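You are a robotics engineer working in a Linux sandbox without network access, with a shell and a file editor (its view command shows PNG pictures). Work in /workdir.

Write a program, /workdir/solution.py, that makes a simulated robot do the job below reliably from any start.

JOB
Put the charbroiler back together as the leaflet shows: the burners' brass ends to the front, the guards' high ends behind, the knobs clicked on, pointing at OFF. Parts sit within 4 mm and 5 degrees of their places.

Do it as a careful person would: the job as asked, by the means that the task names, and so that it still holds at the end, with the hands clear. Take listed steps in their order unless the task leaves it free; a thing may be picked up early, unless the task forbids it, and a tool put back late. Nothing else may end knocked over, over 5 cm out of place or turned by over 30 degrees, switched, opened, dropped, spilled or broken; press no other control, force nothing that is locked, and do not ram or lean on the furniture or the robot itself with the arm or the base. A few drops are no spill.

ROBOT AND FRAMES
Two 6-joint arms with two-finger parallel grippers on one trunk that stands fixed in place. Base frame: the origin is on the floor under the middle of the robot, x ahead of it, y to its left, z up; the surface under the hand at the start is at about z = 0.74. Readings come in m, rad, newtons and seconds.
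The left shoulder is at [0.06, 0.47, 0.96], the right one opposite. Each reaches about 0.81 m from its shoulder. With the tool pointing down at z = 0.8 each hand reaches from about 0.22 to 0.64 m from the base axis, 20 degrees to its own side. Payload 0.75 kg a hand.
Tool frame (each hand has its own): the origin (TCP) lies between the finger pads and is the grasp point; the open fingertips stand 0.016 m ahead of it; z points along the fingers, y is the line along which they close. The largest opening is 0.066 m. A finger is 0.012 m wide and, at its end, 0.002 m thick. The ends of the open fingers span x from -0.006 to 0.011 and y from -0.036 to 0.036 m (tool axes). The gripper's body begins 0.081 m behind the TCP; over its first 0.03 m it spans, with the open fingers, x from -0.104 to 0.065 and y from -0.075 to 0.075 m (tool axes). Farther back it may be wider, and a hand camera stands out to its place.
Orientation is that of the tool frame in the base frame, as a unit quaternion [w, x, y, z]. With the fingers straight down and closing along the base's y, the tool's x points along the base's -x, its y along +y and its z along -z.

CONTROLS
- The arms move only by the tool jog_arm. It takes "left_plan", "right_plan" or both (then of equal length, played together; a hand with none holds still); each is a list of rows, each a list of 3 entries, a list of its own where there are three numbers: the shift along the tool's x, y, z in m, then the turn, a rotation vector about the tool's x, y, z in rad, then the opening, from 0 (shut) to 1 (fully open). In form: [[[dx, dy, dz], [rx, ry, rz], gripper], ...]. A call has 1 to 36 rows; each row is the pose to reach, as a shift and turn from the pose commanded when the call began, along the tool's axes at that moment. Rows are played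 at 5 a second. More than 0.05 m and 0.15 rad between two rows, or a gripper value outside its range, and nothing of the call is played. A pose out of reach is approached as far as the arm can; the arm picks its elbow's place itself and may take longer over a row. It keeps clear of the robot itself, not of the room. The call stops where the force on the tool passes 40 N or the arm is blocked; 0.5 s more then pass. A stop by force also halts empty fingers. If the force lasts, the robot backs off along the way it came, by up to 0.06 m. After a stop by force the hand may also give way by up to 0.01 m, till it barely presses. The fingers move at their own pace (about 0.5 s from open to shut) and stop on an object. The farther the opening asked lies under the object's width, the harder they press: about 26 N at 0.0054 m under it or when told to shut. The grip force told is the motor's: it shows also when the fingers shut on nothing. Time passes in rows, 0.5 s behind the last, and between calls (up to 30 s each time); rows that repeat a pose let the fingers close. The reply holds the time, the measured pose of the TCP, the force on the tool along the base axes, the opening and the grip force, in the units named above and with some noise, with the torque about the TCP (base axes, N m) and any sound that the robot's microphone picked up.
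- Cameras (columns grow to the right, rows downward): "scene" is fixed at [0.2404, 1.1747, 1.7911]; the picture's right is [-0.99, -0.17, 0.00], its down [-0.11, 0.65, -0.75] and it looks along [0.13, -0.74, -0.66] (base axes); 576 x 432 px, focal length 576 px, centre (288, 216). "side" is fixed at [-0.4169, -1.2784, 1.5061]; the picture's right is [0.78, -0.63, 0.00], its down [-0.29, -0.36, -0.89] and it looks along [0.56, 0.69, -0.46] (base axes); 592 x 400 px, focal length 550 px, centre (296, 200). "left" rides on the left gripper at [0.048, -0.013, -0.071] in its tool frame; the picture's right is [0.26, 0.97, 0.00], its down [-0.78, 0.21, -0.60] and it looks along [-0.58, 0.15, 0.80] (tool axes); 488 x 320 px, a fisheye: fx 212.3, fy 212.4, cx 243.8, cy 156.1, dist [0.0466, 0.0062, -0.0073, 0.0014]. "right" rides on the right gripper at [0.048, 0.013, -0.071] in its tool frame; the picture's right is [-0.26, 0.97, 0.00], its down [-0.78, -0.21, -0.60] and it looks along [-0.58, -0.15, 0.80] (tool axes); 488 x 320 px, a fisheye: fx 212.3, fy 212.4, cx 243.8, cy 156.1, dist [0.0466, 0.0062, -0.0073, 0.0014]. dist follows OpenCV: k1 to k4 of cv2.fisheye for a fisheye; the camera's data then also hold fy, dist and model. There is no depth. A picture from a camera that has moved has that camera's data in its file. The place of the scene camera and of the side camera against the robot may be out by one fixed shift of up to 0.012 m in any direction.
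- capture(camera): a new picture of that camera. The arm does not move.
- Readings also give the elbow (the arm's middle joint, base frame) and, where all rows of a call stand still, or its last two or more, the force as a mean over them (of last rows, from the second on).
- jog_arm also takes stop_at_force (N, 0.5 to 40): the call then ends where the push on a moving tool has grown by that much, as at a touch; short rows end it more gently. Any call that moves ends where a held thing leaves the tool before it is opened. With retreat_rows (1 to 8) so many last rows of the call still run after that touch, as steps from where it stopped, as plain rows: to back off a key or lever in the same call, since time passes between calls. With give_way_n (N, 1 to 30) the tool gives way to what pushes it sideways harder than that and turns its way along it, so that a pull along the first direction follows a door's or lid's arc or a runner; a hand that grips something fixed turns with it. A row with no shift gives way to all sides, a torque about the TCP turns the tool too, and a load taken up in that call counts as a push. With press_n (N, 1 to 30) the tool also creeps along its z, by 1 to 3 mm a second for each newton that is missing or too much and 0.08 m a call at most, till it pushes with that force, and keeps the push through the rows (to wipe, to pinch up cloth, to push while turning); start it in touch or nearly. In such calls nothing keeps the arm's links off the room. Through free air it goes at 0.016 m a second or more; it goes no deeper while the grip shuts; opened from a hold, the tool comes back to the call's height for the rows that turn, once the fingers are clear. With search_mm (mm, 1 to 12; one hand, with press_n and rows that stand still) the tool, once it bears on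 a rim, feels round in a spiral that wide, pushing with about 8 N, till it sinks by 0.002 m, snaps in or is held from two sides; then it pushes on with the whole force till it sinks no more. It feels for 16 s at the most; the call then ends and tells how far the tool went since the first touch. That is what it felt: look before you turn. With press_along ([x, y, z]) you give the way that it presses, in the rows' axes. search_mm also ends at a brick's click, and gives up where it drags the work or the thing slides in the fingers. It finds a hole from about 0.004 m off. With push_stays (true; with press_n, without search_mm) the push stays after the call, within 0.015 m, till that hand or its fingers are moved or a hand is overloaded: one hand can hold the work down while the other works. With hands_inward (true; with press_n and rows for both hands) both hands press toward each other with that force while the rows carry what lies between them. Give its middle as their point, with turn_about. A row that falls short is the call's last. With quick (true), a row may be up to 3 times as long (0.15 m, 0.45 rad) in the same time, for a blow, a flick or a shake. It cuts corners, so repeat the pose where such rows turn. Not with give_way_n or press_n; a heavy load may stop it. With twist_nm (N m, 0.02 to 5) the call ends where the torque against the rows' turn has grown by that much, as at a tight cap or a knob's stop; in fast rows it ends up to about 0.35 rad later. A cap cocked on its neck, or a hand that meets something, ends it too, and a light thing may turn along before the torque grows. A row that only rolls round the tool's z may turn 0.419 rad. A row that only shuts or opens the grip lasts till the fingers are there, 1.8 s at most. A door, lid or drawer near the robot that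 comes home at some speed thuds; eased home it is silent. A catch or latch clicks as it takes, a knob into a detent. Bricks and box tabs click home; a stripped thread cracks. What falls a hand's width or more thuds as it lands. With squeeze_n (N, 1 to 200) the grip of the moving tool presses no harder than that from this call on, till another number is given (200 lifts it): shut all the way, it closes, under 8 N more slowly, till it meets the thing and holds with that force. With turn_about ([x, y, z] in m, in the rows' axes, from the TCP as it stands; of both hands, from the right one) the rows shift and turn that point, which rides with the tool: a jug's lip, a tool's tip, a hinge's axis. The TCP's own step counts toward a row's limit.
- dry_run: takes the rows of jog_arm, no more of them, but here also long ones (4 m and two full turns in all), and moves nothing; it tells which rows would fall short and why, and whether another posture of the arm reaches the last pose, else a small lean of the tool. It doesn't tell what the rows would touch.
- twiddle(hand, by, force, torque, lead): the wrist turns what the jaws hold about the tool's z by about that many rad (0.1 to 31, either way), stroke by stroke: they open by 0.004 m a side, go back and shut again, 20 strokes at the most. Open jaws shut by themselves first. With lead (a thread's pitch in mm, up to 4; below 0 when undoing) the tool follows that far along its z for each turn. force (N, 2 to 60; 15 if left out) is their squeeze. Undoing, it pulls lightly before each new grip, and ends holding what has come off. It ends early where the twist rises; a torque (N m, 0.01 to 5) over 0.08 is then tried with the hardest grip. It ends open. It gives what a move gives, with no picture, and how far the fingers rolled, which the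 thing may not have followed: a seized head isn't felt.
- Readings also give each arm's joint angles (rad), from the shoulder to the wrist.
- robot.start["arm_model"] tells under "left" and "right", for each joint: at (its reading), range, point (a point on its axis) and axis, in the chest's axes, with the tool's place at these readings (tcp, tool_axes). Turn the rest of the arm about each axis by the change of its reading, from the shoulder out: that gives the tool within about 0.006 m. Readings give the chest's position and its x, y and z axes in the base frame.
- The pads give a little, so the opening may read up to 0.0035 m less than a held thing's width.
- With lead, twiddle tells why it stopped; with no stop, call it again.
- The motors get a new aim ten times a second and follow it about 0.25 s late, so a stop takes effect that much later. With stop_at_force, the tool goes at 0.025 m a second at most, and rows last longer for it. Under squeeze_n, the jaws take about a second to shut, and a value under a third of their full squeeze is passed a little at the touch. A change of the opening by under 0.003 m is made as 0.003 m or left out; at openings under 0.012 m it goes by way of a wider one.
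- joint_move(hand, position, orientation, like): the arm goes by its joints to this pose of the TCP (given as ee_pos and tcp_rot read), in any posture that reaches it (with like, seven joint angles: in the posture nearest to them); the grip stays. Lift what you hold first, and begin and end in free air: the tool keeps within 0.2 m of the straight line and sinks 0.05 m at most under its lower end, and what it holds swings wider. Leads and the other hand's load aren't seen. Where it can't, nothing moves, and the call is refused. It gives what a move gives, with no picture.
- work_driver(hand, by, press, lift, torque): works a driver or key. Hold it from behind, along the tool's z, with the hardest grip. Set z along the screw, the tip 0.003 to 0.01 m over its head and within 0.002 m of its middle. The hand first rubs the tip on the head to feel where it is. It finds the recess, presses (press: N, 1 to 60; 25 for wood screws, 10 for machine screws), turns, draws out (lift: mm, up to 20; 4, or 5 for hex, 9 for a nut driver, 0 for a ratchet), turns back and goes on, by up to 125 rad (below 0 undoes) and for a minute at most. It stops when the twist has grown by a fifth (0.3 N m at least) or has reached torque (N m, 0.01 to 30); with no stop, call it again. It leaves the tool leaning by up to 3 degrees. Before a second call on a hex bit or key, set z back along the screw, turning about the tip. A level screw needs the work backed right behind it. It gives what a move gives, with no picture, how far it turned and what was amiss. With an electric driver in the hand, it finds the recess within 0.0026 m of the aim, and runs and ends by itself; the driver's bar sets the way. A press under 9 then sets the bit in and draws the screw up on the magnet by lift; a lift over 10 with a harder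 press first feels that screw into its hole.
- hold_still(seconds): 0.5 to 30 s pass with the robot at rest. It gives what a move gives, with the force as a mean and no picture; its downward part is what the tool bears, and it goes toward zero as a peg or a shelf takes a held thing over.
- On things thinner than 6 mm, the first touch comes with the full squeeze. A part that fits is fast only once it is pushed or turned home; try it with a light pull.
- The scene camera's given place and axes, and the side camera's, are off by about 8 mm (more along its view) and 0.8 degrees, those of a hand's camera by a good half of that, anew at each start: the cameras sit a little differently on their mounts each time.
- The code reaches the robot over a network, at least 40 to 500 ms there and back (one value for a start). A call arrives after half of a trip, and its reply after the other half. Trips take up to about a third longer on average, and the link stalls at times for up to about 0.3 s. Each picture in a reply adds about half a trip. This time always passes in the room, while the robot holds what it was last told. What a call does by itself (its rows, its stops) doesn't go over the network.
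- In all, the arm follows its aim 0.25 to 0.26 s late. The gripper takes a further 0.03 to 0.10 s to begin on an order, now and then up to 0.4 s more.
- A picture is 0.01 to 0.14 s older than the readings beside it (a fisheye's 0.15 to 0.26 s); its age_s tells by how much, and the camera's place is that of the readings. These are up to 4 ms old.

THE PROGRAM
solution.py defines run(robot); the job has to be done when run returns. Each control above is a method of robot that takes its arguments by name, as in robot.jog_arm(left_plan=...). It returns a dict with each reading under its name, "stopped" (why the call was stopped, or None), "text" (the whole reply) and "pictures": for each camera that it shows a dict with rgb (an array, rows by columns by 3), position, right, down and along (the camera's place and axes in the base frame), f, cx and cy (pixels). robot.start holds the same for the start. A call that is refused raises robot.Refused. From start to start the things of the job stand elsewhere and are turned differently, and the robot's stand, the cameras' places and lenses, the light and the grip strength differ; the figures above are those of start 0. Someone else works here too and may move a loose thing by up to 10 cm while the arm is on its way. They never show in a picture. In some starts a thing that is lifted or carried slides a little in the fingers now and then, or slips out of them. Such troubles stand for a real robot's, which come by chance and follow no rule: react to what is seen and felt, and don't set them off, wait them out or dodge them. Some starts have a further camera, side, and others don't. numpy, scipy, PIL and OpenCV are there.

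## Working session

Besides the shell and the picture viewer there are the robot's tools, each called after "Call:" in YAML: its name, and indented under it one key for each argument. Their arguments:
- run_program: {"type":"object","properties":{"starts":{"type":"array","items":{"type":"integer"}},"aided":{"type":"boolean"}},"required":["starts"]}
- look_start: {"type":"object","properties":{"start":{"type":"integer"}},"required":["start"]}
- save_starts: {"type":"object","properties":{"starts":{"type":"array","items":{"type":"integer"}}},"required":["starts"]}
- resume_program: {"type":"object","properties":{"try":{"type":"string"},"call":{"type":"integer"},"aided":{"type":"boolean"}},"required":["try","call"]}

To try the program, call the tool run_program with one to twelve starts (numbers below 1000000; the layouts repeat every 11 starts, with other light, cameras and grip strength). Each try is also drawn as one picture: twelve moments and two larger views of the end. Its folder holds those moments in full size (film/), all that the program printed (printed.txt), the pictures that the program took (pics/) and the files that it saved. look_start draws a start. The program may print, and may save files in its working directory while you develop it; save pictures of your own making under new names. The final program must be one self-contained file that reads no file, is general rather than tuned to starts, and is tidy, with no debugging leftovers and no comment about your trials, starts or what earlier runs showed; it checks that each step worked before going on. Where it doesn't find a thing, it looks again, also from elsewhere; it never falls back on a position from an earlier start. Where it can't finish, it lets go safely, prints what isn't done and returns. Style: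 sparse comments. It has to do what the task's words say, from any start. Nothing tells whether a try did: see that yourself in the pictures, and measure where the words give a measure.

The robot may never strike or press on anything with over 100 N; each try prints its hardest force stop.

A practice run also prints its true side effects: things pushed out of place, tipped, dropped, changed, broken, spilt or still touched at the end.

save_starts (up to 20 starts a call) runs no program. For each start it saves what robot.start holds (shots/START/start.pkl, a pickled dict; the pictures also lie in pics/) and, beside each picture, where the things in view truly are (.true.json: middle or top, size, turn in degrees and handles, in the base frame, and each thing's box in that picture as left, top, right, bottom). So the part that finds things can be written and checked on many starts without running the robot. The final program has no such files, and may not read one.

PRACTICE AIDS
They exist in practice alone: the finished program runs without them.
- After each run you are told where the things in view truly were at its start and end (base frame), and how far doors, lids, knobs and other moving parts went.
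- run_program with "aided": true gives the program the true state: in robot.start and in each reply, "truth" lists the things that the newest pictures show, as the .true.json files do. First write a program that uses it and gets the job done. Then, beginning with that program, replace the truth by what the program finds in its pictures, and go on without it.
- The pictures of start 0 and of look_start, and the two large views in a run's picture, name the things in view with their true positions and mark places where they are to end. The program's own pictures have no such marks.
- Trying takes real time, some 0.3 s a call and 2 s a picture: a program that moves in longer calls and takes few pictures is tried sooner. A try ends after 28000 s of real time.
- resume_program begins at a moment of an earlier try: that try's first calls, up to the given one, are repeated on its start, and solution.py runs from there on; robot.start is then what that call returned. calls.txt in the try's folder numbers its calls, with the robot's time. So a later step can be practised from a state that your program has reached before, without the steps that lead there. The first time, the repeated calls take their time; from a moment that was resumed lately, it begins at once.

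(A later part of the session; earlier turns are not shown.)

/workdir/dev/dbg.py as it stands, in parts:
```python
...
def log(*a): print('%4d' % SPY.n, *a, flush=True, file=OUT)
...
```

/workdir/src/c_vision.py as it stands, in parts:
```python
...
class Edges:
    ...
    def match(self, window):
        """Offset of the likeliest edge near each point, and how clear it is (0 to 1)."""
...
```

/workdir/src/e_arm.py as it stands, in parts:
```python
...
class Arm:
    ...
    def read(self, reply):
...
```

```bash
cd /workdir && grep -n "trough" runs/035_start56/log.txt | head -3 | cut -c1-60; awk '/PLAN trough/{f=1} f' runs/035_start56/log.txt | awk '/PLAN knob/{exit} 1' | cut -c1-200; cat t15.py | head -30
```

```text
606: 784 PLAN trough [ 635. -686.  740.] cost 0.8 0.1s seat 
608: 787 measure trough True n331 s0.52 d [ 0.9  2.3  0.   0
611: 789 measure trough True n432 s0.45 d [-0.9  0.   0.   0
 784 PLAN trough [ 635. -686.  740.] cost 0.8 0.1s seat 0 r p-16 r0 o-53 w2 t0 z0 op7.0 h50 | r p-16 r0 o-53 w2 t0 z0 op7.0 h54
 787 look body n0 s0.00 dtool [0. 0. 0. 0. 0. 0.]
 787 measure trough True n331 s0.52 d [ 0.9  2.3  0.   0.   0.  -0.8] true-mine [0.5 0.6 0. ] yaw 0.3
 788   creep err [-2.5 -0.9 -3.8] [-0.   0.3 -0.2]
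 789 look body n0 s0.00 dtool [0. 0. 0. 0. 0. 0.]
 789 measure trough True n432 s0.45 d [-0.9  0.   0.   0.   0.   0.3] true-mine [1.4 0.5 0. ] yaw 0.0
 790   creep err [-0.8  0.1 -1.7] [-0.1  0.   0.2]
 792   creep err [-0.7  0.1  0.2] [ 0.3  0.1 -0.1]
 793 fingers 0.0 -> 2.4 F33 moved [ 0.2 -0.  -0.2 -0.1  0.1  0. ]
 794   creep err [-1.   0.2  0.1] [ 0.3  0.2 -0.2]
 795   creep err [-2.1 -1.5 -0.7] [-0.3 -0.6  0. ]
 796 look body n0 s0.00 dtool [0. 0. 0. 0. 0. 0.] | load s0.43/12 d[-0.9 -0.2  0.1 -0.3 -0.   0. ] true-mine [ 0.8  0.6 -0.5] yaw -0.1
 796 PLAN trough [ 633. -685.  789.] cost 0.0 0.1s seat 0 r p-16 r-0 o-55 w2 t0 z0 op7.0 h54
 799 look body n198 s0.57 dtool [ 0.1 -0.4 -0.5  0.1  0.   0.1] | load s0.54/3 d[ 0.5  0.6  0.4  0.6 -0.5  0.2] | x0.6 y6.2,5.9 z53.5,55.6 true-mine [ 0.1  0.  -1.2] yaw 0.1
 801   creep err [-0.4 -0.5 -1.6] [-0.3  0.4  0.1]
 802 look body n188 s0.65 dtool [-0.   0.6  0.2 -0.1 -0.  -0.1] | load s0.46/3 d[ 0.1 -0.2  0.6 -0.1  0.2 -0. ] | x-0.4 y5.7,6.6 z42.3,40.8 true-mine [-0.3 -0.9  0.7] yaw -0.2
 806   creep err [-0.1 -0.5  0. ] [-0.3  0.4  0.1]
 807 look body n166 s0.64 dtool [ 0.1 -0.2  0.1 -0.   0.  -0. ] | load s0.50/3 d[-0.   0.3 -0.1  0.2  0.1  0.2] | x-0.8 y5.2,4.6 z44.7,43.3 true-mine [ 0.1 -0.7  1.3] yaw 0.2
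 808   creep err [1.6 1.7 3.1] [-0.4  0.3  0.4]
 809 look body n197 s0.65 dtool [-0.2  0.2 -0.1 -0.  -0.  -0. ] | load s0.46/3 d[ 0.1  0.  -0.1 -0.1  0.1 -0.2] | x1.8 y2.9,4.8 z35.1,33.6 true-mine [-0.5 -1.7  1. ] yaw 0.5
 810   creep err [0.4 0.3 0.6] [-0.7  0.4 -0. ]
 811 look body n222 s0.59 dtool [ 0.  -0.1  0.1 -0.   0.   0. ] | load s0.50/3 d[ 0.  -0.2  0.  -0.1 -0.  -0. ] | x0.2 y-0.6,-0.5 z25.4,23.1 true-mine [-0.  -1.2  1. ] yaw 0.0
 812   creep err [-1.   1.4 -0.2] [-0.1  0.2  0.1]
 813 look body n195 s0.60 dtool [ 0.   0.4  0.1  0.  -0.  -0. ] | load s0.49/3 d[-0.4 -0.   0.  -0.1  0.1  0.1] | x1.7 y1.2,1.4 z10.8,10.3 true-mine [-0.3 -1.1  0.8] yaw 0.0
 814   creep err [-0.5  0.5  0.8] [-0.5  0.4  0.3]
 816   creep err [ 0.4  0.4 -0.6] [ 0.  -0.4  0.3]
 817   creep err [0.3 0.6 0.5] [ 0.1 -0.3  0.4]
 819 look body n512 s0.54 dtool [-0.1 -0.6 -0.   0.1 -0.  -0. ]
 819 measure trough True n389 s0.56 d [-3.9  2.5  7.4  2.9 -4.1  1.1] true-mine [ 4.8 -2.4 -7. ] yaw -1.0
 821 look body n545 s0.60 dtool [ 0.1  0.3  0.1 -0.1  0.1 -0.2]
 821 measure trough True n192 s0.56 d [-0.4  3.1 19.4  0.4 11.3 -0.4] true-mine [ -4.1  -3.8 -18.7] yaw 0.4
 821 MISSEATED trough [-0.4  3.1 19.4  0.4 11.3 -0.4] true-mine [ -4.1  -3.8 -18.7] yaw 0.4
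 821 PLAN trough [356. -69. 819.] cost 0.6 0.2s seat 0 r p0 r0 o-54 w2 t0 z0 op7.0 h50 | r p0 r0 o-54 w2 t0 z0 op7.0 h54
 824 look body n513 s0.55 dtool [ 0.1  0.   0.  -0.   0.  -0. ]
 824 measure trough True n402 s0.45 d [-2.  -0.2 -2.7  1.3  0.9 -0. ] true-mine [ -1.8  -3.2 -16.4] yaw 0.4
 825   creep err [0.9 2.2 0.6] [-0.6  0.2 -0.1]
 826 look body n452 s0.58 dtool [ 0.  -0.2 -0.1  0.   0.  -0. ]
 826 measure trough True n416 s0.46 d [ 0.4  0.6  0.5 -0.8  0.2 -0. ] true-mine [ -2.4  -4.1 -16.8] yaw 0.4
 828   creep err [-0.5  0.7  1.2] [ 0.5 -0.  -0.1]
 830   creep err [0.5 0.6 1.2] [-0.7  0.3 -0. ]
 831 fingers 0.0 -> 0.0 F23 moved [-0.3  0.3  1.2 -0.1  0.1 -0. ]
 832 TROUBLE the fingers missed a trough
 833   creep err [0.2 1.2 1.7] [ 0.1 -0.1 -0.1]
 833 PLAN trough [355. -71. 817.] cost 0.6 0.3s seat 0 l p-8 r0 o54 w2 t0 z0 op7.0 h50 | l p-8 r0 o54 w2 t0 z0 op7.0 h54
 837 look body n345 s0.72 dtool [-0.  -0.1  0.1  0.1  0.   0. ]
 837 measure trough True n383 s0.35 d [ 1.3 -0.9  0.4 -0.1  0.  -0.4] true-mine [ -3.7  -3.2 -16.9] yaw 0.9
 838   creep err [0.3 1.4 0.4] [ 0.3 -0.3  0. ]
 839 look body n323 s0.66 dtool [-0.1  0.1 -0.  -0.  -0.  -0. ]
 839 measure trough True n381 s0.42 d [ 1.  -0.6  1.6 -0.   0.4  0.7] true-mine [ -5.1  -2.5 -18.2] yaw 0.1
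 842   creep err [-0.2  0.3  0.3] [ 0.  -0.2  0. ]
 844   creep err [-0.2 -0.7  1. ] [ 0.4  0.3 -0.2]
 845 fingers 0.0 -> 2.4 F33 moved [ 0.5  1.4 -0.1 -0.  -0.1 -0.1]
 846   creep err [ 1.2  2.3 -5.6] [ 0.7  0.6 -0.2]
 847   creep err [ 0.6 -2.8  5.9] [-0.7 -0.1  0.1]
 848 look body n245 s0.69 dtool [-0.1 -0.1  0.5  0.1  0.   0.1] | load s0.37/12 d[-0.5 -0.   3.   0.7  2.5  0.1] true-mine [ -3.5  -0.6 -12.6] yaw 0.4
 848 PLAN trough [357. -72. 869.] cost 0.0 0.1s seat 0 l p-10 r1 o54 w2 t0 z0 op7.0 h54
 850 look body n277 s0.64 dtool [-0.1  0.2 -0.1 -0.  -0.  -0. ] | load s0.40/3 d[-0.   0.2 -0.3 -0.6  0.1  0.1] | x-0.2 y4.1,3.9 z57.6,56.8 true-mine [ -0.4  -0.1 -14.9] yaw 0.1
 852   creep err [-0.4 -0.1 -0.6] [-0.   0.   0.1]
 853 look body n219 s0.60 dtool [ 0.3 -0.1 -0.1  0.   0.  -0. ] | load s0.47/3 d[ 1.5 -0.3  4.5  0.3  5.5 -0.2] | x4.7 y5.2,6.2 z24.0,43.2 true-mine [-4.3 -0.6 -1.2] yaw 0.8
 857   creep err [-0.1  2.2 -4.7] [ 0.6  0.4 -0.2]
 858 look body n244 s0.67 dtool [-0.1 -0.2  0.1 -0.  -0.  -0.1] | load s0.40/12 d[-1.5 -0.6  0.2 -0.   0.  -0.1] | x0.6 y5.7,5.5 z38.6,40.5 true-mine [-3.  -0.4 -1.3] yaw 0.1
 862   creep err [ 0.3 -1.1 -1.1] [-0.   0.1  0. ]
 863 look body n287 s0.66 dtool [-0.  -0.1 -0.1 -0.2 -0.   0.1] | load s0.36/3 d[-0.1  0.5  0.3  0.1 -0.2  0.1] | x-1.6 y4.7,4.0 z43.7,42.7 true-mine [-3.1 -0.2 -0.9] yaw 0.3
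 865   creep err [-0.4  0.   1.4] [-0.1  0.2  0.1]
 866 look body n299 s0.62 dtool [ 0.   0.  -0.1 -0.   0.   0. ] | load s0.33/3 d[ 0.1 -0.3  0.4 -0.4  0.2  0. ] | x0.2 y5.1,5.6 z44.9,45.2 true-mine [-2.7 -0.3 -0.7] yaw -0.1
 867   creep err [-0.3  0.6  0.5] [ 0.9  0.3 -0.2]
 868 look body n199 s0.64 dtool [ 0.1  0.1  0.1  0.1  0.  -0. ] | load s0.44/3 d[ 0.9  0.5 -0.   0.1  5.   0. ] | x5.5 y5.1,4.5 z16.1,36.8 true-mine [-5.9  0.3  4.9] yaw 0.2
 869   creep err [-1.  -0.7  1.1] [0.9 0.3 0.2]
 870   creep err [ 0.1  2.6 -3.2] [ 0.3 -0.3  0. ]
 871   creep err [ 1.8 -0.1  1.7] [ 0.2 -0.7 -0.1]
 872 look body n235 s0.72 dtool [-0.2 -0.3  0.1  0.  -0.   0.1] | load s0.32/12 d[-1.7 -0.2  0.2 -0.1  0.1 -0. ] | x-1.9 y3.8,3.6 z16.6,33.4 true-mine [-3.9  0.   4.4] yaw 0.1
 875   creep err [-0.2 -0.1 -1.5] [ 0.  -0.3  0.1]
 876 look body n197 s0.74 dtool [ 0.2  0.1 -0.2  0.   0.  -0.1] | load s0.44/3 d[ 0.4  0.1  1.8  0.2  9.1 -0.1] | x8.1 y-0.6,0.6 z-11.4,36.7 true-mine [-9.8  0.1 15.3] yaw -0.3
 876 TROUBLE a trough has swung in the fingers
 877   creep err [ 0.5 -0.2  0.2] [-0.3 -0.2 -0.2]
 877 PLAN trough [359. -61. 858.] cost 0.0 0.1s seat 0 l p-30 r0 o56 w2 t0 z0 op7.0 h54
 879 look body n214 s0.72 dtool [ 0.   0.  -0.1  0.   0.  -0.1] | load s0.44/3 d[-0.9 -0.2  0.5 -0.4 -1.7  0. ] | x-2.5 y4.3,4.9 z56.7,51.8 true-mine [-4.5  0.4 14.1] yaw -0.1
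 880   creep err [ 0.2  0.3 -0.1] [-0.4 -0.1 -0.1]
 881 look body n233 s0.75 dtool [-0.1  0.1  0.2  0.   0.   0. ] | load s0.40/3 d[ 0.   0.2 -0.   0.1 -0.3  0. ] | x-0.1 y5.2,4.3 z45.4,42.9 true-mine [-3.7  0.3 14.2] yaw -0.7
 882   creep err [ 1.5 -0.9  0.9] [-0.4  0.2  0.2]
 883 look body n217 s0.77 dtool [ 0.   0.1 -0.1 -0.   0.   0.1] | load s0.41/3 d[ 0.  -0.6  0.7  1.1  0.3 -0.1] | x-1.1 y5.5,4.9 z30.9,30.6 true-mine [-3.5 -1.7 15.5] yaw 0.2
 887   creep err [-0.  -0.8  0. ] [-0.2  0.3  0.3]
 888 look body n245 s0.73 dtool [ 0.  -0.2 -0.   0.  -0.  -0. ] | load s0.38/3 d[-0.4  0.8 -0.2 -1.1 -1.1  0.2] | x-1.6 y-2.7,-0.5 z27.9,23.4 true-mine [-3.4 -0.2 13.7] yaw 0.4
 890   creep err [ 0.2  0.1 -0.9] [-0.1 -0.6  0.2]
 891 look body n211 s0.72 dtool [ 0.1  0.2 -0.2 -0.1  0.   0. ] | load s0.44/3 d[ 1.5 -0.5  2.3  0.7  5.  -0.2] | x4.5 y0.5,0.9 z6.5,23.6 true-mine [-6.4 -0.6 21.3] yaw -0.1
 895   creep err [-0.  -0.8  0.6] [-0.3  0.1  0. ]
 896 look body n241 s0.78 dtool [-0.2 -0.1  0.3  0.  -0.   0. ] | load s0.42/12 d[-1.6  0.4 -3.  -0.4 -6.   0.2] | x-5.2 y-0.8,-0.6 z45.4,23.2 true-mine [-1.6 -0.1 12.1] yaw -0.0
 897   creep err [ 0.6 -0.4 -0. ] [-0.1 -0.3  0.1]
 898 look body n213 s0.69 dtool [ 0.3 -0.  -0.   0.   0.  -0. ] | load s0.41/3 d[ 2.7 -0.3 -0.8 -0.6  1.2 -0.2] | x3.7 y-2.2,0.0 z20.2,24.0 true-mine [-6.9  0.1 13.2] yaw -0.6
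 899   creep err [ 0.   1.3 -2. ] [ 1.1 -0.   0. ]
 900 look body n194 s0.68 dtool [-0.2  0.1  0.  -0.  -0.   0. ] | load s0.46/3 d[-1.8  0.   0.   0.7  1.   0. ] | x0.1 y1.1,0.1 z4.8,12.2 true-mine [-4.9 -0.4 13.8] yaw 0.3
 901   creep err [ 1.  -3.4  3.5] [-0.7 -0.5 -0. ]
 903   creep err [ 1.9 -0.9  1.1] [ 0.1  0.1 -0.1]
 904   creep err [ 0.2 -0.   0.6] [-0.3  0.4  0. ]
 906 look body n431 s0.62 dtool [ 0.1 -0.1 -0.2  0.  -0.  -0. ]
 906 measure trough True n312 s0.61 d [-4.   1.4 11.   2.   7.5 -1.1] true-mine [-6.1 -1.6 -0.5] yaw 1.0
 908 look body n534 s0.67 dtool [-0.2 -0.3  0.2 -0.   0.1  0.1]
 908 measure trough True n255 s0.58 d [-4.5  1.8 12.5  0.6  4.8 -0.9] true-mine [-4.7 -2.4 -2.1] yaw 0.9
 908 MISSEATED trough [-4.5  1.8 12.5  0.6  4.8 -0.9] true-mine [-4.7 -2.4 -2.1] yaw 0.9
 908 PLAN trough [357. -73. 812.] cost 0.6 0.4s seat 0 r p8 r0 o54 w2 t-0 z0 op7.0 h50 | r p8 r0 o54 w2 t0 z0 op7.0 h54
 912 look body n332 s0.55 dtool [-0.   0.1 -0.  -0.  -0.1 -0. ]
 912 measure trough True n427 s0.56 d [ 1.5 -0.4  0.9  1.4  1.1  1.2] true-mine [-6.6 -1.4 -2.8] yaw -0.3
 913   creep err [-1.9  0.3  0.2] [ 0.2  0.  -0.2]
 914 look body n233 s0.60 dtool [ 0.6 -0.2  0.2  0.   0.1 -0. ]
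 914 measure trough True n398 s0.50 d [ 0.1 -0.4 -0.6 -0.3  0.7  0. ] true-mine [-6.9 -1.2 -2.2] yaw -0.3
 915   creep err [-0.4 -0.7 -1.5] [0.2 0.  0.1]
 916   creep err [ 0.4 -0.5 -1.9] [-0.5  0.5 -0. ]
 917 fingers 0.0 -> 2.4 F32 moved [ 0.1  0.1 -0.1 -0.1 -0.  -0.1]
 918   creep err [ 1.5 -0.7 -0.2] [ 0.   0.1 -0.1]
 919   creep err [ 1.8  0.3 -0.3] [ 0.1  0.2 -0.1]
 920 look body n125 s0.70 dtool [-0.2 -0.1 -0.2  0.  -0.   0.1] | load s0.61/12 d[ 1.3 -1.2  3.5  1.3  5.8  0.3] true-mine [-8.6 -1.7  6. ] yaw 0.3
 920 PLAN trough [357. -66. 854.] cost 0.0 0.1s seat 0 r p2 r1 o52 w2 t0 z0 op7.0 h54
 922 look body n153 s0.66 dtool [ 0.2  0.1 -0.1 -0.  -0.   0. ] | load s0.50/12 d[-0.3  0.1  0.1  0.  -0.6  0.1] | x-1.6 y5.2,5.8 z56.0,52.7 true-mine [-8.3 -2.2  5.9] yaw -0.1
 926   creep err [0.5 1.6 0.7] [ 0.2 -0.7 -0.1]
 927 look body n153 s0.65 dtool [-0.3 -0.3  0.3  0.  -0.1 -0. ] | load s0.55/3 d[ 0.9 -0.1  0.  -0.2  0.1 -0.1] | x2.3 y4.6,4.6 z44.2,45.0 true-mine [-9.8 -1.7  5.7] yaw 0.1
 928   creep err [-0.3 -0.1 -1.2] [-0.1 -0.4  0. ]
 929 look body n149 s0.65 dtool [ 0.4  0.2 -0.  -0.   0.1  0. ] | load s0.54/3 d[ 0.4  0.1  0.1  0.1 -0.4  0.1] | x0.5 y5.2,5.0 z43.9,42.5 true-mine [-11.3  -1.1   5.1] yaw 0.1
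 930   creep err [-0.4 -1.   0.5] [ 0.1 -0.8 -0.2]
 931 look body n149 s0.69 dtool [-0.3 -0.3 -0.   0.1 -0.1 -0. ] | load s0.46/12 d[-0.2  0.  -0.2 -0.3 -0.1 -0. ] | x-1.6 y5.7,5.3 z32.1,31.8 true-mine [-10.   -1.7   5.3] yaw 0.2
 934   creep err [ 0.4 -0.1 -0.1] [-0.3 -0.7  0. ]
 935 look body n149 s0.74 dtool [ 0.  -0.  -0.2  0.   0.  -0. ] | load s0.52/3 d[-0.5 -0.   0.1  0.4 -0.2 -0. ] | x-0.7 y-0.4,-0.0 z24.5,23.0 true-mine [-9.  -1.8  4.5] yaw -0.0
 936   creep err [1.  0.4 0.5] [-0.4 -0.2  0.1]
 937 look body n296 s0.46 dtool [ 0.   0.2 -0.1 -0.  -0.   0. ] | load s0.45/3 d[ 0.4  1.3  2.7 -1.   3.8 -0. ] | x3.3 y-3.5,-3.0 z-0.3,11.7 true-mine [-10.7   0.   10.6] yaw -0.1
 938   creep err [ 1.3 -0.9  2.2] [ 0.2 -0.5 -0.1]
 940   creep err [ 0.3  0.4 -0.7] [-0.3  0.1  0.1]
 941   creep err [-0.5 -0.2  2.3] [ 0.1 -0.  -0. ]
 943 look body n426 s0.53 dtool [-0.3  0.2  0.2 -0.  -0.  -0.1]
 943 measure trough True n372 s0.51 d [ 1.1  1.5 11.8  1.2  4.8  0.4] true-mine [-14.4  -1.8  -1.4] yaw -0.5
 945 look body n471 s0.58 dtool [ 0.   0.2  0.  -0.   0.   0.1]
 945 measure trough True n341 s0.46 d [ 1.8  1.2 -0.3  1.2 -0.6 -0.1] true-mine [-13.2  -1.6  10.6] yaw 0.1
 945 SITS trough [ 1.8  1.2  0.   0.   0.  -0.1] true-mine [-13.4  -2.   10.3] yaw 0.1
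exec(open('off.py').read())
import sys
K={k.name:k for k in KINDS}
def get(run,n):
    return next(d for d in pickle.load(open('runs/%s/dump.pkl'%run,'rb')) if d['n']==n)
def panel(d,gamma=0.6,s=1.5,overlay=True):
    pic=Picture(d['raw']); im=(255*(pic.rgb/255)**gamma).astype(np.uint8); im=cv2.resize(im,None,fx=s,fy=s,interpolation=cv2.INTER_CUBIC)
    if overlay:
      for i,(k,T,seat) in enumerate(d['parts']):
        if norm(T[:3,3]-d['camera'][:3,3])>.3: continue
        E=Edges(pic,K[k].shape,inv(d['camera'])@T,spacing=7)
        for u in E.uv: cv2.circle(im,tuple(int(x) for x in ((u+.5)*s-.5).round()),1,(0,255,0) if i==d['load'] else (0,200,255),-1)
    cv2.putText(im,str(d['n']),(5,20),0,.7,(255,255,0),2)
    return im
if __name__=='__main__':
    ims=[panel(get(*(a.split(':')[0],int(a.split(':')[1])))) for a in sys.argv[1:]]
    if len(ims)%2: ims.append(0*ims[0])
    cv2.imwrite('view/a.png',np.vstack([np.hstack(ims[i:i+2]) for i in range(0,len(ims),2)])[...,::-1])
```

```bash
cd /workdir && python3 t15.py 035_start56:819 035_start56:821 035_start56:943 035_start56:945; cat src/c_vision.py
```

```text
# ---------------------------------------------------------------- fitting models to pictures

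class Picture:
    def __init__(self, data):
        self.rgb = data['rgb'].astype(np.float32)
        self.grey = self.rgb.mean(2)
        self.focal = np.array([data['f'], data.get('fy', data['f'])])
        self.centre = np.array([data['cx'], data['cy']])
        self.dist = data['dist'] if data.get('model') == 'fisheye' else None
        axes = Rotation.from_matrix(np.array([data['right'], data['down'], data['along']]).T).as_matrix()
        self.pose = frame(data['position'], axes)
        self.free = np.zeros(self.grey.shape, np.uint8)
        self.free[2:-2, 2:-2] = 1
        if self.dist is not None:
            v, u = np.indices(self.grey.shape)
            self.free[np.hypot(u - self.centre[0], v - self.centre[1]) > 0.485 * self.grey.shape[1]] = 0
        fine = np.abs(self.grey - cv2.GaussianBlur(self.grey, (0, 0), 1.5))
        self.layers = None
        self.noise = 1.5 * np.median(fine[self.free > 0]) + 0.2

    def project(self, P):
        if self.dist is None:
            return P[..., :2] / np.maximum(P[..., 2:], 1e-3) * self.focal + self.centre
        r = np.maximum(np.hypot(P[..., 0], P[..., 1]), 1e-9)
        a = np.minimum(np.arctan2(r, P[..., 2]), 1.5)
        k, a2 = self.dist, a * a
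        scale = a * (1 + a2 * (k[0] + a2 * (k[1] + a2 * (k[2] + a2 * k[3])))) / r
        return P[..., :2] * scale[..., None] * self.focal + self.centre

    def tones(self):
        """Per pixel: log brightness, and how dark and how warm it is beside the pale table."""
        if self.layers is None:
            smooth = cv2.GaussianBlur(self.rgb, (0, 0), 0.7) + 4
            grey = smooth.mean(2)
            hue = (smooth[..., 0] - smooth[..., 2]) / grey
            seen = self.free > 0
            pale = np.percentile(grey[seen], 70)
            neutral = np.median(hue[seen & (grey > pale)])
            dark = np.clip((0.6 - grey / pale) / 0.25, 0, 1)
            warm = np.clip((hue - neutral - 0.08) / 0.15, 0, 1) * np.clip((grey / pale - 0.2) / 0.1, 0, 1)
            warm = np.maximum(warm, np.clip((grey - 240) / 12, 0, 1))
            self.layers = np.dstack([np.log(grey), dark * (1 - warm), warm]).astype(np.float32)
        return self.layers

    def hide(self, P, margin):
        """Takes what lies behind points (in the camera's frame) out of the picture."""
        outline = cv2.convexHull(np.clip(self.project(P), -2000, 2000).astype(np.int32))
        cv2.fillConvexPoly(self.free, outline, 0)
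        cv2.polylines(self.free, [outline], True, 0, 2 * margin)

    def read(self, layer, uv):
        grid = uv.reshape(-1, uv.shape[-2], 2).astype(np.float32)
        values = cv2.remap(layer, grid, None, cv2.INTER_LINEAR, borderMode=cv2.BORDER_REPLICATE)
        return values.reshape(uv.shape[:-1] + layer.shape[2:])

    def shows(self, uv):
        u, v = np.clip(np.rint(uv), 0, np.array(self.free.shape[::-1]) - 1).astype(int).reshape(-1, 2).T
        return self.free[v, u].reshape(uv.shape[:-1]) > 0


class Edges:
    """The edges of a shape that a picture should show at pose T (shape to camera)."""

    def __init__(self, pic, shape, T, others=(), backlit=False, spacing=3.0):
        self.pic, self.shape = pic, shape
        eye = inv(T)[:3, 3]
        uv = pic.project(carry(T, shape.P))
        sight = eye - shape.P
        one, two = (shape.n1 * sight).sum(1) > 0, (shape.n2 * sight).sum(1) > 0
        facing = np.select([shape.kind == shape.ROUND, shape.kind == shape.MARK], [one != two, two], one | two)
        i = np.flatnonzero(facing & pic.shows(uv))
        cells = np.c_[shape.edge[i], uv[i] // spacing].astype(np.int64) @ (1 << 24, 1 << 12, 1)
        i = i[np.sort(np.unique(cells, return_index=True)[1])]
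        lifted = shape.P[i] + shape.out[i] * 0.4 * MM
        hidden, backed = shape.crossed(lifted, eye) if len(i) else (np.zeros(0, bool),) * 2
        for other, pose in others:
            if len(i):
                into = inv(pose) @ T
                before, behind = other.crossed(carry(into, lifted), inv(pose)[:3, 3])
                hidden, backed = hidden | before, backed | behind
        rim = (one != two)[i] & ~backed & np.isin(shape.kind[i], (shape.CREASE, shape.ROUND))
        keep = ~hidden & (rim | (not shape.outline_only))
        self.index, self.rim = i[keep], rim[keep]
        i = self.index
        kind, tone = shape.kind[i], shape.tone[i]
        self.sign = np.where(kind == shape.MARK, np.where(tone == 'white', -1, 1), self.rim & (tone == 'iron') & backlit)
        self.outward = np.where((kind == shape.MARK)[:, None], shape.n1[i], shape.out[i])
        self.edge = np.unique(shape.edge[i], return_inverse=True)[1]
        self.place(T)

    def __len__(self):
        return len(self.index)

    def place(self, T):
        P, R = self.shape.P[self.index], T[:3, :3]
        X = carry(T, P)
        self.uv = self.pic.project(X)
        slope = (self.pic.project(X[:, None] + 1e-5 * R.T) - self.uv[:, None]) / 1e-5
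        self.along = unit(np.einsum('nk,nkc->nc', self.shape.T[self.index], slope))
        across = self.along[:, ::-1] * (1, -1)
        flip = np.einsum('nk,nkc,nc->n', self.outward, slope, across) < 0
        self.across = np.where(flip[:, None], -across, across)
        g = np.einsum('nkc,nc->nk', slope, self.across)
        self.J = np.c_[g, np.cross(P, g)]

    def evidence(self, reach, step):
        """Edge strength across each point, for offsets from -reach to reach pixels."""
        pad = int(round(3 / step))
        offsets = np.arange(-int(reach / step) - pad, int(reach / step) + pad + 1) * step
        line = self.uv[:, None] + self.across[:, None] * offsets[:, None]
        band = line[:, None] + self.along[:, None, None] * np.arange(-3, 3.1, 1.5)[:, None, None]
        values = self.pic.read(self.pic.rgb, band).mean(1)
        first = gaussian_filter1d(values, 0.8 / step, axis=1, order=1) / step
        second = gaussian_filter1d(values - values.mean(1, keepdims=True), 1.0 / step, axis=1, order=2) / step ** 2
        strength = np.sqrt((first ** 2 + 1.5 * second ** 2).mean(2))
        signed = np.maximum(first.mean(2) * self.sign[:, None], 0)
        level = gaussian_filter1d(values.mean(2), 2 / step, axis=1)
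        floor = 0.35 * self.pic.noise + 0.008 * level
        strength = np.where(self.sign[:, None] != 0, signed, strength)
        floor = np.where(self.sign[:, None] != 0, floor + 0.04 * level, floor)
        inner = slice(pad, -pad)
        return offsets[inner], strength[:, inner], floor[:, inner], self.pic.shows(line)[:, inner]

    def match(self, window):
        """Offset of the likeliest edge near each point, and how clear it is (0 to 1)."""
        d, s, floor, shown = self.evidence(2.5 * window + 0.5, 0.5)
        peak = (s[:, 1:-1] >= s[:, :-2]) & (s[:, 1:-1] > s[:, 2:]) & shown[:, 1:-1]
        clear = (s ** 2 / (s ** 2 + 4 * floor ** 2))[:, 1:-1] * peak
        k = (clear * np.sqrt(s[:, 1:-1]) * np.exp(-0.5 * (d[1:-1] / window) ** 2)).argmax(1)
        n = np.arange(len(k))
        a, b, c = s[n, k], s[n, k + 1], s[n, k + 2]
        return d[k + 1] + np.clip(0.25 * (c - a) / np.maximum(2 * b - a - c, 1e-6), -0.25, 0.25), clear[n, k]

    def weights(self, offset, clear, window):
        """Inverse variances; the points of one edge share its error."""
        w = clear / (1 + (offset / window) ** 2) ** 2
        bias = 0.25 ** 2 + (0.2 * MM * norm(self.J[:, :3], axis=1)) ** 2
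        return w / (0.7 ** 2 + np.bincount(self.edge, clear)[self.edge] * bias / 2)

    def search(self, cov, rng, tries):
        """Twists within the covariance that lay the edges best on those of the picture."""
        root = np.linalg.cholesky(cov + 1e-14 * np.eye(6))
        A = self.J @ root
        reach = int(np.clip(3 * np.percentile(norm(A, axis=1), 80), 5, 45))
        _, s, floor, shown = self.evidence(reach, 1.0)
        table = s ** 2 / (s ** 2 + 9 * floor ** 2) * np.clip(s / gaussian_filter1d(s + 1e-3, 2.5, axis=1), 0, 1.6)
        table = (table - gaussian_filter1d(table, 6, axis=1)) * shown
        weight = 1 / np.sqrt(1 + np.bincount(self.edge)[self.edge] / 8)
        table = np.pad(table * weight[:, None], ((0, 0), (1, 1))).astype(np.float32)
        pick = rng.permutation(len(A))[:400]
        A, table = A[pick].astype(np.float32), table[pick]
        rows = np.arange(len(A)) * table.shape[1]
        gain = 60 / weight[pick].sum()
        sharp = A.T @ A / len(A)
        z = (rng.standard_normal((tries, 6)) * 1.2).astype(np.float32)
        z[0] = 0
        for blur, keep in ((2.5, 60), (1.6, 40), (1.0, 20), (0.6, 10), (0.6, 10)):
            soft = gaussian_filter1d(table, blur, axis=1).ravel() * max(blur, 1)
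            columns = np.clip(z @ A.T + (reach + 1.5), 0, 2 * reach + 2).astype(np.int32)
            score = gain * soft[columns + rows].sum(1) - 0.5 * (z ** 2).sum(1)
            order = np.argsort(-score)
            best = []
            while len(order) and len(best) < keep:
                best.append(z[order[0]])
                gap = z[order] - best[-1]
                order = order[((gap @ sharp) * gap).sum(1) > (0.8 * blur) ** 2]
            best = np.array(best)
            jitter = np.linalg.cholesky(np.linalg.inv(sharp / (0.45 * blur) ** 2 + 2 * np.eye(6)))
            z = np.vstack([best] * 60)
            z[len(best):] += rng.standard_normal((len(z) - len(best), 6)) @ jitter.T
        return best @ root.T


class Fit:
    """Pose of a shape in the camera's frame, from a guess with a covariance in the shape's own axes."""

    def __init__(self, pic, shape, guess, cov, others=(), backlit=False, tries=3000, runs=2):
        self.pose, self.cov, self.info = guess, cov, np.zeros((6, 6))
        self.count = self.support = self.rim_support = 0
        self.surprise, self.merit = 0.0, -np.inf
        self.pull = np.zeros(6)
        edges = Edges(pic, shape, guess, others, backlit)
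        if len(edges) < 12:
            return
        starts = edges.search(cov, np.random.default_rng(0), tries)[:runs] if tries else np.zeros((1, 6))
        prior = np.linalg.inv(cov + 1e-14 * np.eye(6))
        for start in starts:
            T = guess @ twist(start)
            edges = Edges(pic, shape, T, others, backlit)
            if len(edges) < 12:
                continue
            for window in (2.0, 1.4, 1.0, 1.0):
                offset, clear = edges.match(window)
                away = untwist(inv(guess) @ T)
                step = np.zeros(6)
                for _ in range(4):
                    w = edges.weights(offset - edges.J @ step, clear, window)
                    info = edges.J.T @ (edges.J * w[:, None])
                    step = np.linalg.solve(info + prior, edges.J.T @ (w * offset) - prior @ away)
                T = T @ twist(step)
                left = offset - edges.J @ step
                edges.place(T)
            away = untwist(inv(guess) @ T)
            hit = clear * np.exp(-0.5 * (left / 0.8) ** 2)
            share = 1 / np.sqrt(1 + np.bincount(edges.edge)[edges.edge] / 8)
            support = hit @ share / share.sum()
            merit = 80 * support - 0.5 * away @ prior @ away
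            if merit > self.merit:
                self.pose, self.info, self.cov = T, info, np.linalg.inv(info + prior)
                self.count, self.support, self.merit = len(edges), support, merit
                self.rim_support = hit[edges.rim].mean() if edges.rim.any() else 0
                self.surprise, self.pull = away @ prior @ away, prior @ away
                self.edges, self.hit = edges, hit
```

View /workdir/view/a.png

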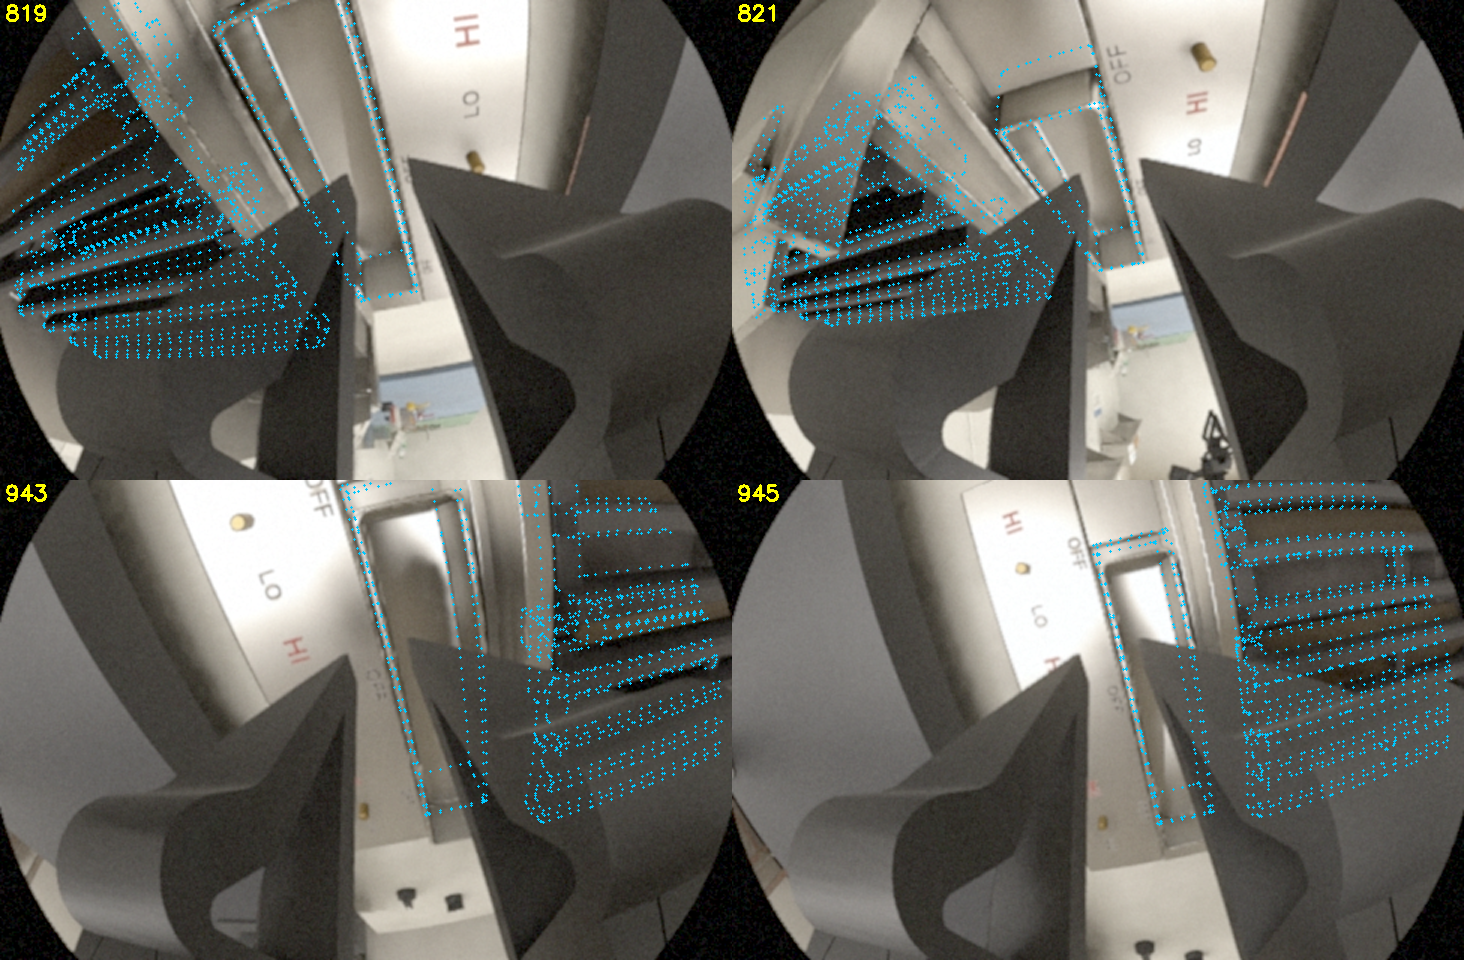

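```bash
cd /workdir && cat > t53.py <<'E'
import re,glob,collections,numpy as np,sys
C=collections.defaultdict(collections.Counter)
for f in sorted(glob.glob('runs/0[23]*/log.txt')):
    if f[5:8]<sys.argv[1]: continue
    L=open(f).read().split('\n')
    for i,l in enumerate(L):
        m=re.match(r' *(\d+) (SITS|MISSEATED) (\w+) \[(.*?)\] true-mine \[(.*?)\]',l)
        if not m: continue
        d=np.array(m[4].split(),float)[:3]; e=np.array(m[5].split(),float)
        t=d+e; good=abs(t[2])<2.5 and abs(t[:2]).max()<5
        views=sum('measure' in x for x in L[i-4:i])
        C[m[3]][(m[2],'true ok' if good else 'true off',views)]+=1
        if (m[2]=='SITS')!=good: print(f[5:16],l[:130])
for k,c in C.items(): print(k,dict(c))
E
python3 t53.py 026; grep -n "STAND" src/a_geom.py; awk '/PLAN knob/{f=1} f' runs/035_start60/log.txt | grep -v "creep err" | grep -B12 -A8 "TROUBLE" | cut -c1-260
```

```text
026_start34  456 MISSEATED grate [-1.1 -4.3  1.  -0.   0.3  0.1] true-mine [-0.7  1.1 -0.2] yaw -0.1
026_start34  586 MISSEATED grate [ 1.3  3.   0.9  0.1 -0.3  0.2] true-mine [ 0.4 -0.1 -0.2] yaw -0.2
027_start36  377 MISSEATED grate [-1.3 -5.  -0.1 -0.3  0.2  0.6] true-mine [-0.8  2.1  0.9] yaw 0.5
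027_start36  621 MISSEATED grate [ 1.1 -3.6  0.9 -0.4 -0.1 -0.5] true-mine [ 0.9 -1.2 -0.2] yaw 0.5
028_start36  760 MISSEATED guard [-2.8 -0.1  1.7 -1.1 -0.8  0.3] true-mine [ 5.1 -1.3  0.4] yaw -0.3
031_start43  895 MISSEATED trough [ 2.9  1.8  2.4  1.6 -1.7 -0.4] true-mine [-2.  -1.9 -2. ] yaw -0.5
031_start51  914 MISSEATED trough [ 1.6 -3.5  7.3  3.4 -5.1 -1.4] true-mine [-1.5  4.1 -6.9] yaw 1.5
031_start54  814 MISSEATED trough [ 1.3  1.7 -3.1  4.3  0.6  0.6] true-mine [-3.5 -0.7  3.4] yaw -0.6
035_start56  821 MISSEATED trough [-0.4  3.1 19.4  0.4 11.3 -0.4] true-mine [ -4.1  -3.8 -18.7] yaw 0.4
035_start56  945 SITS trough [ 1.8  1.2  0.   0.   0.  -0.1] true-mine [-13.4  -2.   10.3] yaw 0.1
035_start59  791 MISSEATED guard [-1.5 -0.2  1.7 -0.7 -0.8  0.2] true-mine [ 2.9 -1.3  0.4] yaw -0.1
burner {('SITS', 'true ok', 1): 96, ('SITS', 'true ok', 2): 20}
radiant {('SITS', 'true ok', 1): 113}
grate {('SITS', 'true ok', 1): 166, ('MISSEATED', 'true ok', 2): 4, ('MISSEATED', 'true off', 2): 3, ('SITS', 'true ok', 2): 5}
guard {('SITS', 'true ok', 1): 52, ('MISSEATED', 'true ok', 2): 2, ('SITS', 'true ok', 2): 3}
trough {('SITS', 'true ok', 1): 20, ('SITS', 'true ok', 2): 4, ('MISSEATED', 'true off', 2): 3, ('MISSEATED', 'true ok', 2): 4, ('SITS', 'true off', 2): 1}
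knob {('SITS', 'true ok', 1): 50}
15:STAND = (0.172, 0.62, 0.845)
 889 look body n365 s0.58 dtool [-0.1  0.1 -0.1 -0.   0.   0. ] | load s0.62/3 d[-0.   0.   0.4 -0.   5.4  0. ] | x-0.3 y-1.4,-1.4 z4.1,3.6 true: none near
 894 look body n391 s0.61 dtool [ 0.1  0.1  0.  -0.   0.  -0. ] | load s0.66/3 d[ 0.1  0.1 -0.1 -0.1  0.4 -0. ] | x-0.7 y-0.9,-0.8 z13.8,14.1 true: none near
 899 look body n393 s0.60 dtool [-0.3 -0.2  0.   0.  -0.   0. ] | load s0.65/3 d[ 0.1  0.  -0.2 -0.   0.1 -0. ] | x-1.9 y-2.7,-2.5 z12.9,13.0 true: none near
 904 look body n361 s0.60 dtool [ 0.2  0.2  0.1 -0.   0.  -0. ] | load s0.65/3 d[ 0.   0.  -0.1  0.   0.1 -0. ] | x0.1 y-0.2,-0.3 z14.1,14.3 true: none near
 905 !! jog_arm None right joints allow a turn about the tool's z of: [0.524, -5.411] / the right tool went since the first touch: [0.0094, -0.0081, -0.0004]
 906 look body n323 s0.58 dtool [ 0.  -0.4 -0.   0.1 -0.   0. ] | load s0.65/3 d[ 0.1 -0.2 -0.3 -0.  -1.3 -0.1] | x11.1 y-2.6,-2.9 z12.2,12.8 true: none near
 911 look body n373 s0.62 dtool [ 0.   0.3 -0.  -0.   0.   0. ] | load s0.65/3 d[ 0.5  0.4 -0.5 -0.1  4.6 -0. ] | x-0.1 y-1.0,-0.8 z9.7,9.7 true: none near
 916 look body n380 s0.59 dtool [-0.   0.2  0.1 -0.   0.   0. ] | load s0.65/3 d[ 0.   0.  -0.  -0.   0.1 -0. ] | x-0.1 y-1.1,-0.8 z10.3,10.4 true: none near
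 921 look body n387 s0.61 dtool [-0.1 -0.1 -0.1  0.  -0.   0. ] | load s0.64/3 d[ 0.  -0.  -0.1  0.1  0.1  0.1] | x-6.9 y1.2,1.4 z13.6,13.2 true: none near
 926 look body n354 s0.61 dtool [ 0.2 -0.1  0.1  0.   0.  -0. ] | load s0.65/3 d[-0.   0.1  0.   0.  -0.   0. ] | x-0.9 y-0.5,-0.4 z12.8,12.6 true: none near
 927 !! jog_arm stopped in row 4 (right hand): it sank and bears again, or is held from two sides; the commanded pose is now the measured one right joints allow a turn about the tool's z of: [0.524, -5.411] / the right tool went since the first touch: [-0.0015
 928 look body n296 s0.60 dtool [ 0.   0.1 -0.1 -0.  -0.  -0. ] | load s0.61/3 d[-0.7 -0.6 -2.6  0.3 -7.   0.2] | x0.4 y-0.0,-0.7 z1.0,1.8 true: none near
 928 TROUBLE a knob does not snap onto its stem
 929 PLAN knob [286. 135. 871.] cost 3.2 0.1s seat 1 r p39 r0 o0 w33 t0 z0 op7.0 h25
 932 look body n335 s0.62 dtool [ 0.   0.1  0.  -0.   0.   0. ] | load s0.66/3 d[ 0.2  0.2 -0.5 -0.3 -0.1 -0.2] | x0.7 y9.3,8.3 z47.2,47.7 true: none near
 937 look body n367 s0.61 dtool [-0.3  0.1 -0.  -0.  -0.   0. ] | load s0.65/3 d[ 0.   0.  -0.   0.   0.1  0. ] | x-2.3 y1.6,1.1 z16.3,15.9 true: none near
 942 look body n368 s0.61 dtool [-0.1 -0.   0.  -0.   0.   0.1] | load s0.65/3 d[0.  0.  0.  0.1 0.  0.1] | x0.4 y0.4,0.4 z14.1,14.6 true: none near
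 943 !! jog_arm None right joints allow a turn about the tool's z of: [0.698, -5.236] / the right tool went since the first touch: [-0.0003, 0.002, -0.0011]
 944 look body n350 s0.60 dtool [ 0.5 -0.4  0.1  0.1  0.  -0. ] | load s0.71/3 d[ 0.4  0.   0.1  0.  -5.8 -0. ] | x5.2 y10.3,9.8 z11.9,13.1 true: none near
 949 look body n355 s0.62 dtool [-0.1  0.3 -0.  -0.  -0.  -0. ] | load s0.75/3 d[-0.2 -0.1  0.2 -0.   0.3 -0. ] | x-0.1 y-0.9,-1.1 z11.1,11.5 true: none near
 954 look body n364 s0.61 dtool [-0.1  0.   0.  -0.  -0.   0. ] | load s0.69/3 d[-0.   0.   0.   0.   0.1  0. ] | x-0.8 y-0.4,-0.4 z12.9,13.3 true: none near
```

```bash
cd /workdir && awk '/PLAN knob/{f=1} f' runs/035_start60/log.txt | grep -E "PLAN|!!|SITS|TROUBLE|fingers" | sed 's/right joints allow.*\] \/ the/ the/; s/left joints allow.*\] \/ the/ the/; s/the commanded pose is now the measured one//' | cut -c1-220; awk '/PLAN knob/{f=1} f' runs/035_start60/log.txt | awk '$1>=878 && $1<=906' | cut -c1-170; grep -h "!! jog_arm" runs/03[015]*/log.txt | grep -E "first touch" | sed 's/.*jog_arm //; s/the commanded pose.*first touch://; s/\(left\|right\) joints.*first touch://; s/\[.*\]//; s/stopped in row [0-9]* (\(left\|right\) hand)//' | cut -c1-100 | sort | uniq -c
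```

```text
 806 PLAN knob [ 403. -502.  740.] cost 0.0 0.1s seat 0 r p0 r0 o0 w11 t0 z0 op7.0 h50 | r p0 r0 o0 w11 t0 z0 op7.0 h25
 815 fingers 0.0 -> 11.0 F29 moved [ 1.1  0.3 -0.  -0.1  0.4  0. ]
 818 PLAN knob [ 405. -500.  791.] cost 0.0 0.1s seat 0 r p0 r-0 o-0 w11 t0 z0 op7.0 h25
 825 !! jog_arm stopped in row 4 (right hand): it sank and bears again, or is held from two sides;   the right tool went since the first touch: [-0.0013, -0.0025, -0.0121] / heard: snap / stopped in row 4 (right hand): i
 832 SITS knob [-0.   0.3  0.   0.   0.   0.1] true-mine [ 1.2 -0.1  1.2] yaw -0.0
 832 PLAN knob [ 340. -545.  740.] cost 0.7 0.1s seat 2 r p0 r0 o0 w11 t0 z0 op7.0 h50 | r p0 r0 o0 w11 t0 z0 op7.0 h25
 840 fingers 0.0 -> 11.0 F29 moved [ 0.2  0.2  0.2 -0.3 -0.1  0. ]
 843 PLAN knob [ 342. -545.  792.] cost 0.4 0.1s seat 2 r p-2 r-0 o-0 w11 t0 z0 op7.0 h25
 852 !! jog_arm stopped in row 4 (right hand): it sank and bears again, or is held from two sides;   the right tool went since the first touch: [-0.0008, -0.0006, -0.0013] / heard: snap / stopped in row 4 (right hand): i
 859 SITS knob [-0.3 -0.3  0.   0.   0.  -1.3] true-mine [ 1.4 -0.1  1.2] yaw 0.3
 859 PLAN knob [ 544. -484.  740.] cost 2.4 0.1s seat 1 r p32 r0 o-0 w33 t0 z0 op7.0 h50 | r p32 r0 o-0 w33 t0 z0 op7.0 h25
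 870 fingers 0.0 -> 33.0 F29 moved [ 1.3  0.9  0.4 -0.1  0.3 -0.1]
 873 PLAN knob [ 545. -483.  791.] cost 0.0 0.1s seat 1 r p32 r0 o0 w33 t0 z0 op7.0 h25
 883 !! jog_arm None  the right tool went since the first touch: [-0.0007, -0.002, -0.0019]
 905 !! jog_arm None  the right tool went since the first touch: [0.0094, -0.0081, -0.0004]
 927 !! jog_arm stopped in row 4 (right hand): it sank and bears again, or is held from two sides;   the right tool went since the first touch: [-0.0015, -0.003, -0.0139] / stopped in row 4 (right hand): it sank and bear
 928 TROUBLE a knob does not snap onto its stem
 929 PLAN knob [286. 135. 871.] cost 3.2 0.1s seat 1 r p39 r0 o0 w33 t0 z0 op7.0 h25
 943 !! jog_arm None  the right tool went since the first touch: [-0.0003, 0.002, -0.0011]
 955 !! jog_arm None  the right tool went since the first touch: [0.0071, -0.0084, 0.0002]
 977 !! jog_arm stopped in row 4 (right hand): the force on the tool passed its limit at 49 N (the readings are from after the stop);   the right tool went since the first touch: [0.0004, -0.0044, -0.0125] / heard: snap 
 984 SITS knob [-0.2 -0.5  0.   0.   0.  -0.8] true: none near
 878 look body n360 s0.58 dtool [ 0.3 -0.5  0.3  0.1  0.   0. ] | load s0.63/3 d[ 0.6  0.4 -0.8 -0.2 -0.5 -0.1] | x3.2 y-1.7,-1.9 z24.1,24.3 true: none near
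 881   creep err [-0.   0.6  0.6] [-0.2  0.3  0.1]
 882 look body n385 s0.60 dtool [-0.2  0.3 -0.3 -0.1 -0.   0. ] | load s0.62/3 d[ 0.1  0.1 -0.2  0.  -0.1  0.1] | x0.4 y0.2,0.2 z14.9,14.8 true: none near
 883 !! jog_arm None right joints allow a turn about the tool's z of: [0.524, -5.411] / the right tool went since the first touch: [-0.0007, -0.002, -0.0019]
 884 look body n361 s0.58 dtool [ 0.1 -0.1  0.3  0.   0.  -0. ] | load s0.70/3 d[ 0.2 -0.5 -0.1  0.2 -9.3  0.1] | x4.8 y5.1,5.3 z12.0,13.0 true: none near
 888   creep err [-0.4 -3.7 -9.4] [-1.3  0.7  0.1]
 889 look body n365 s0.58 dtool [-0.1  0.1 -0.1 -0.   0.   0. ] | load s0.62/3 d[-0.   0.   0.4 -0.   5.4  0. ] | x-0.3 y-1.4,-1.4 z4.1,3.6 true: none near
 893   creep err [-0.9 -1.2 -0.1] [-0.5 -0.3  0.2]
 894 look body n391 s0.61 dtool [ 0.1  0.1  0.  -0.   0.  -0. ] | load s0.66/3 d[ 0.1  0.1 -0.1 -0.1  0.4 -0. ] | x-0.7 y-0.9,-0.8 z13.8,14.1 true: none near
 898   creep err [-1.6 -2.4 -0.8] [-0.9 -0.2  0.3]
 899 look body n393 s0.60 dtool [-0.3 -0.2  0.   0.  -0.   0. ] | load s0.65/3 d[ 0.1  0.  -0.2 -0.   0.1 -0. ] | x-1.9 y-2.7,-2.5 z12.9,13.0 true: none near
 903   creep err [-0.1 -0.6  0.3] [-0.3 -0.4 -0.3]
 904 look body n361 s0.60 dtool [ 0.2  0.2  0.1 -0.   0.  -0. ] | load s0.65/3 d[ 0.   0.  -0.1  0.   0.1 -0. ] | x0.1 y-0.2,-0.3 z14.1,14.3 true: none near
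 905 !! jog_arm None right joints allow a turn about the tool's z of: [0.524, -5.411] / the right tool went since the first touch: [0.0094, -0.0081, -0.0004]
 906 look body n323 s0.58 dtool [ 0.  -0.4 -0.   0.1 -0.   0. ] | load s0.65/3 d[ 0.1 -0.2 -0.3 -0.  -1.3 -0.1] | x11.1 y-2.6,-2.9 z12.2,12.8 true: none near
      5 : it sank and bears again, or is held from two sides;   / heard: snap / stopped in row 4 (left hand)
     42 : it sank and bears again, or is held from two sides;   / heard: snap / stopped in row 4 (right hand
      3 : it sank and bears again, or is held from two sides;   / heard: snap / stops so far: 1, the hardest
      1 : it sank and bears again, or is held from two sides;   / stopped in row 4 (left hand): it sank and 
      2 : it sank and bears again, or is held from two sides;   / stopped in row 4 (right hand): it sank and
      1 : it sank and bears again, or is held from two sides;   / stops so far: 1, the hardest at 40 N / sto
      1 : the force on the tool passed its limit at 49 N (the readings are from after the stop);   / heard: 
     15 None  
```

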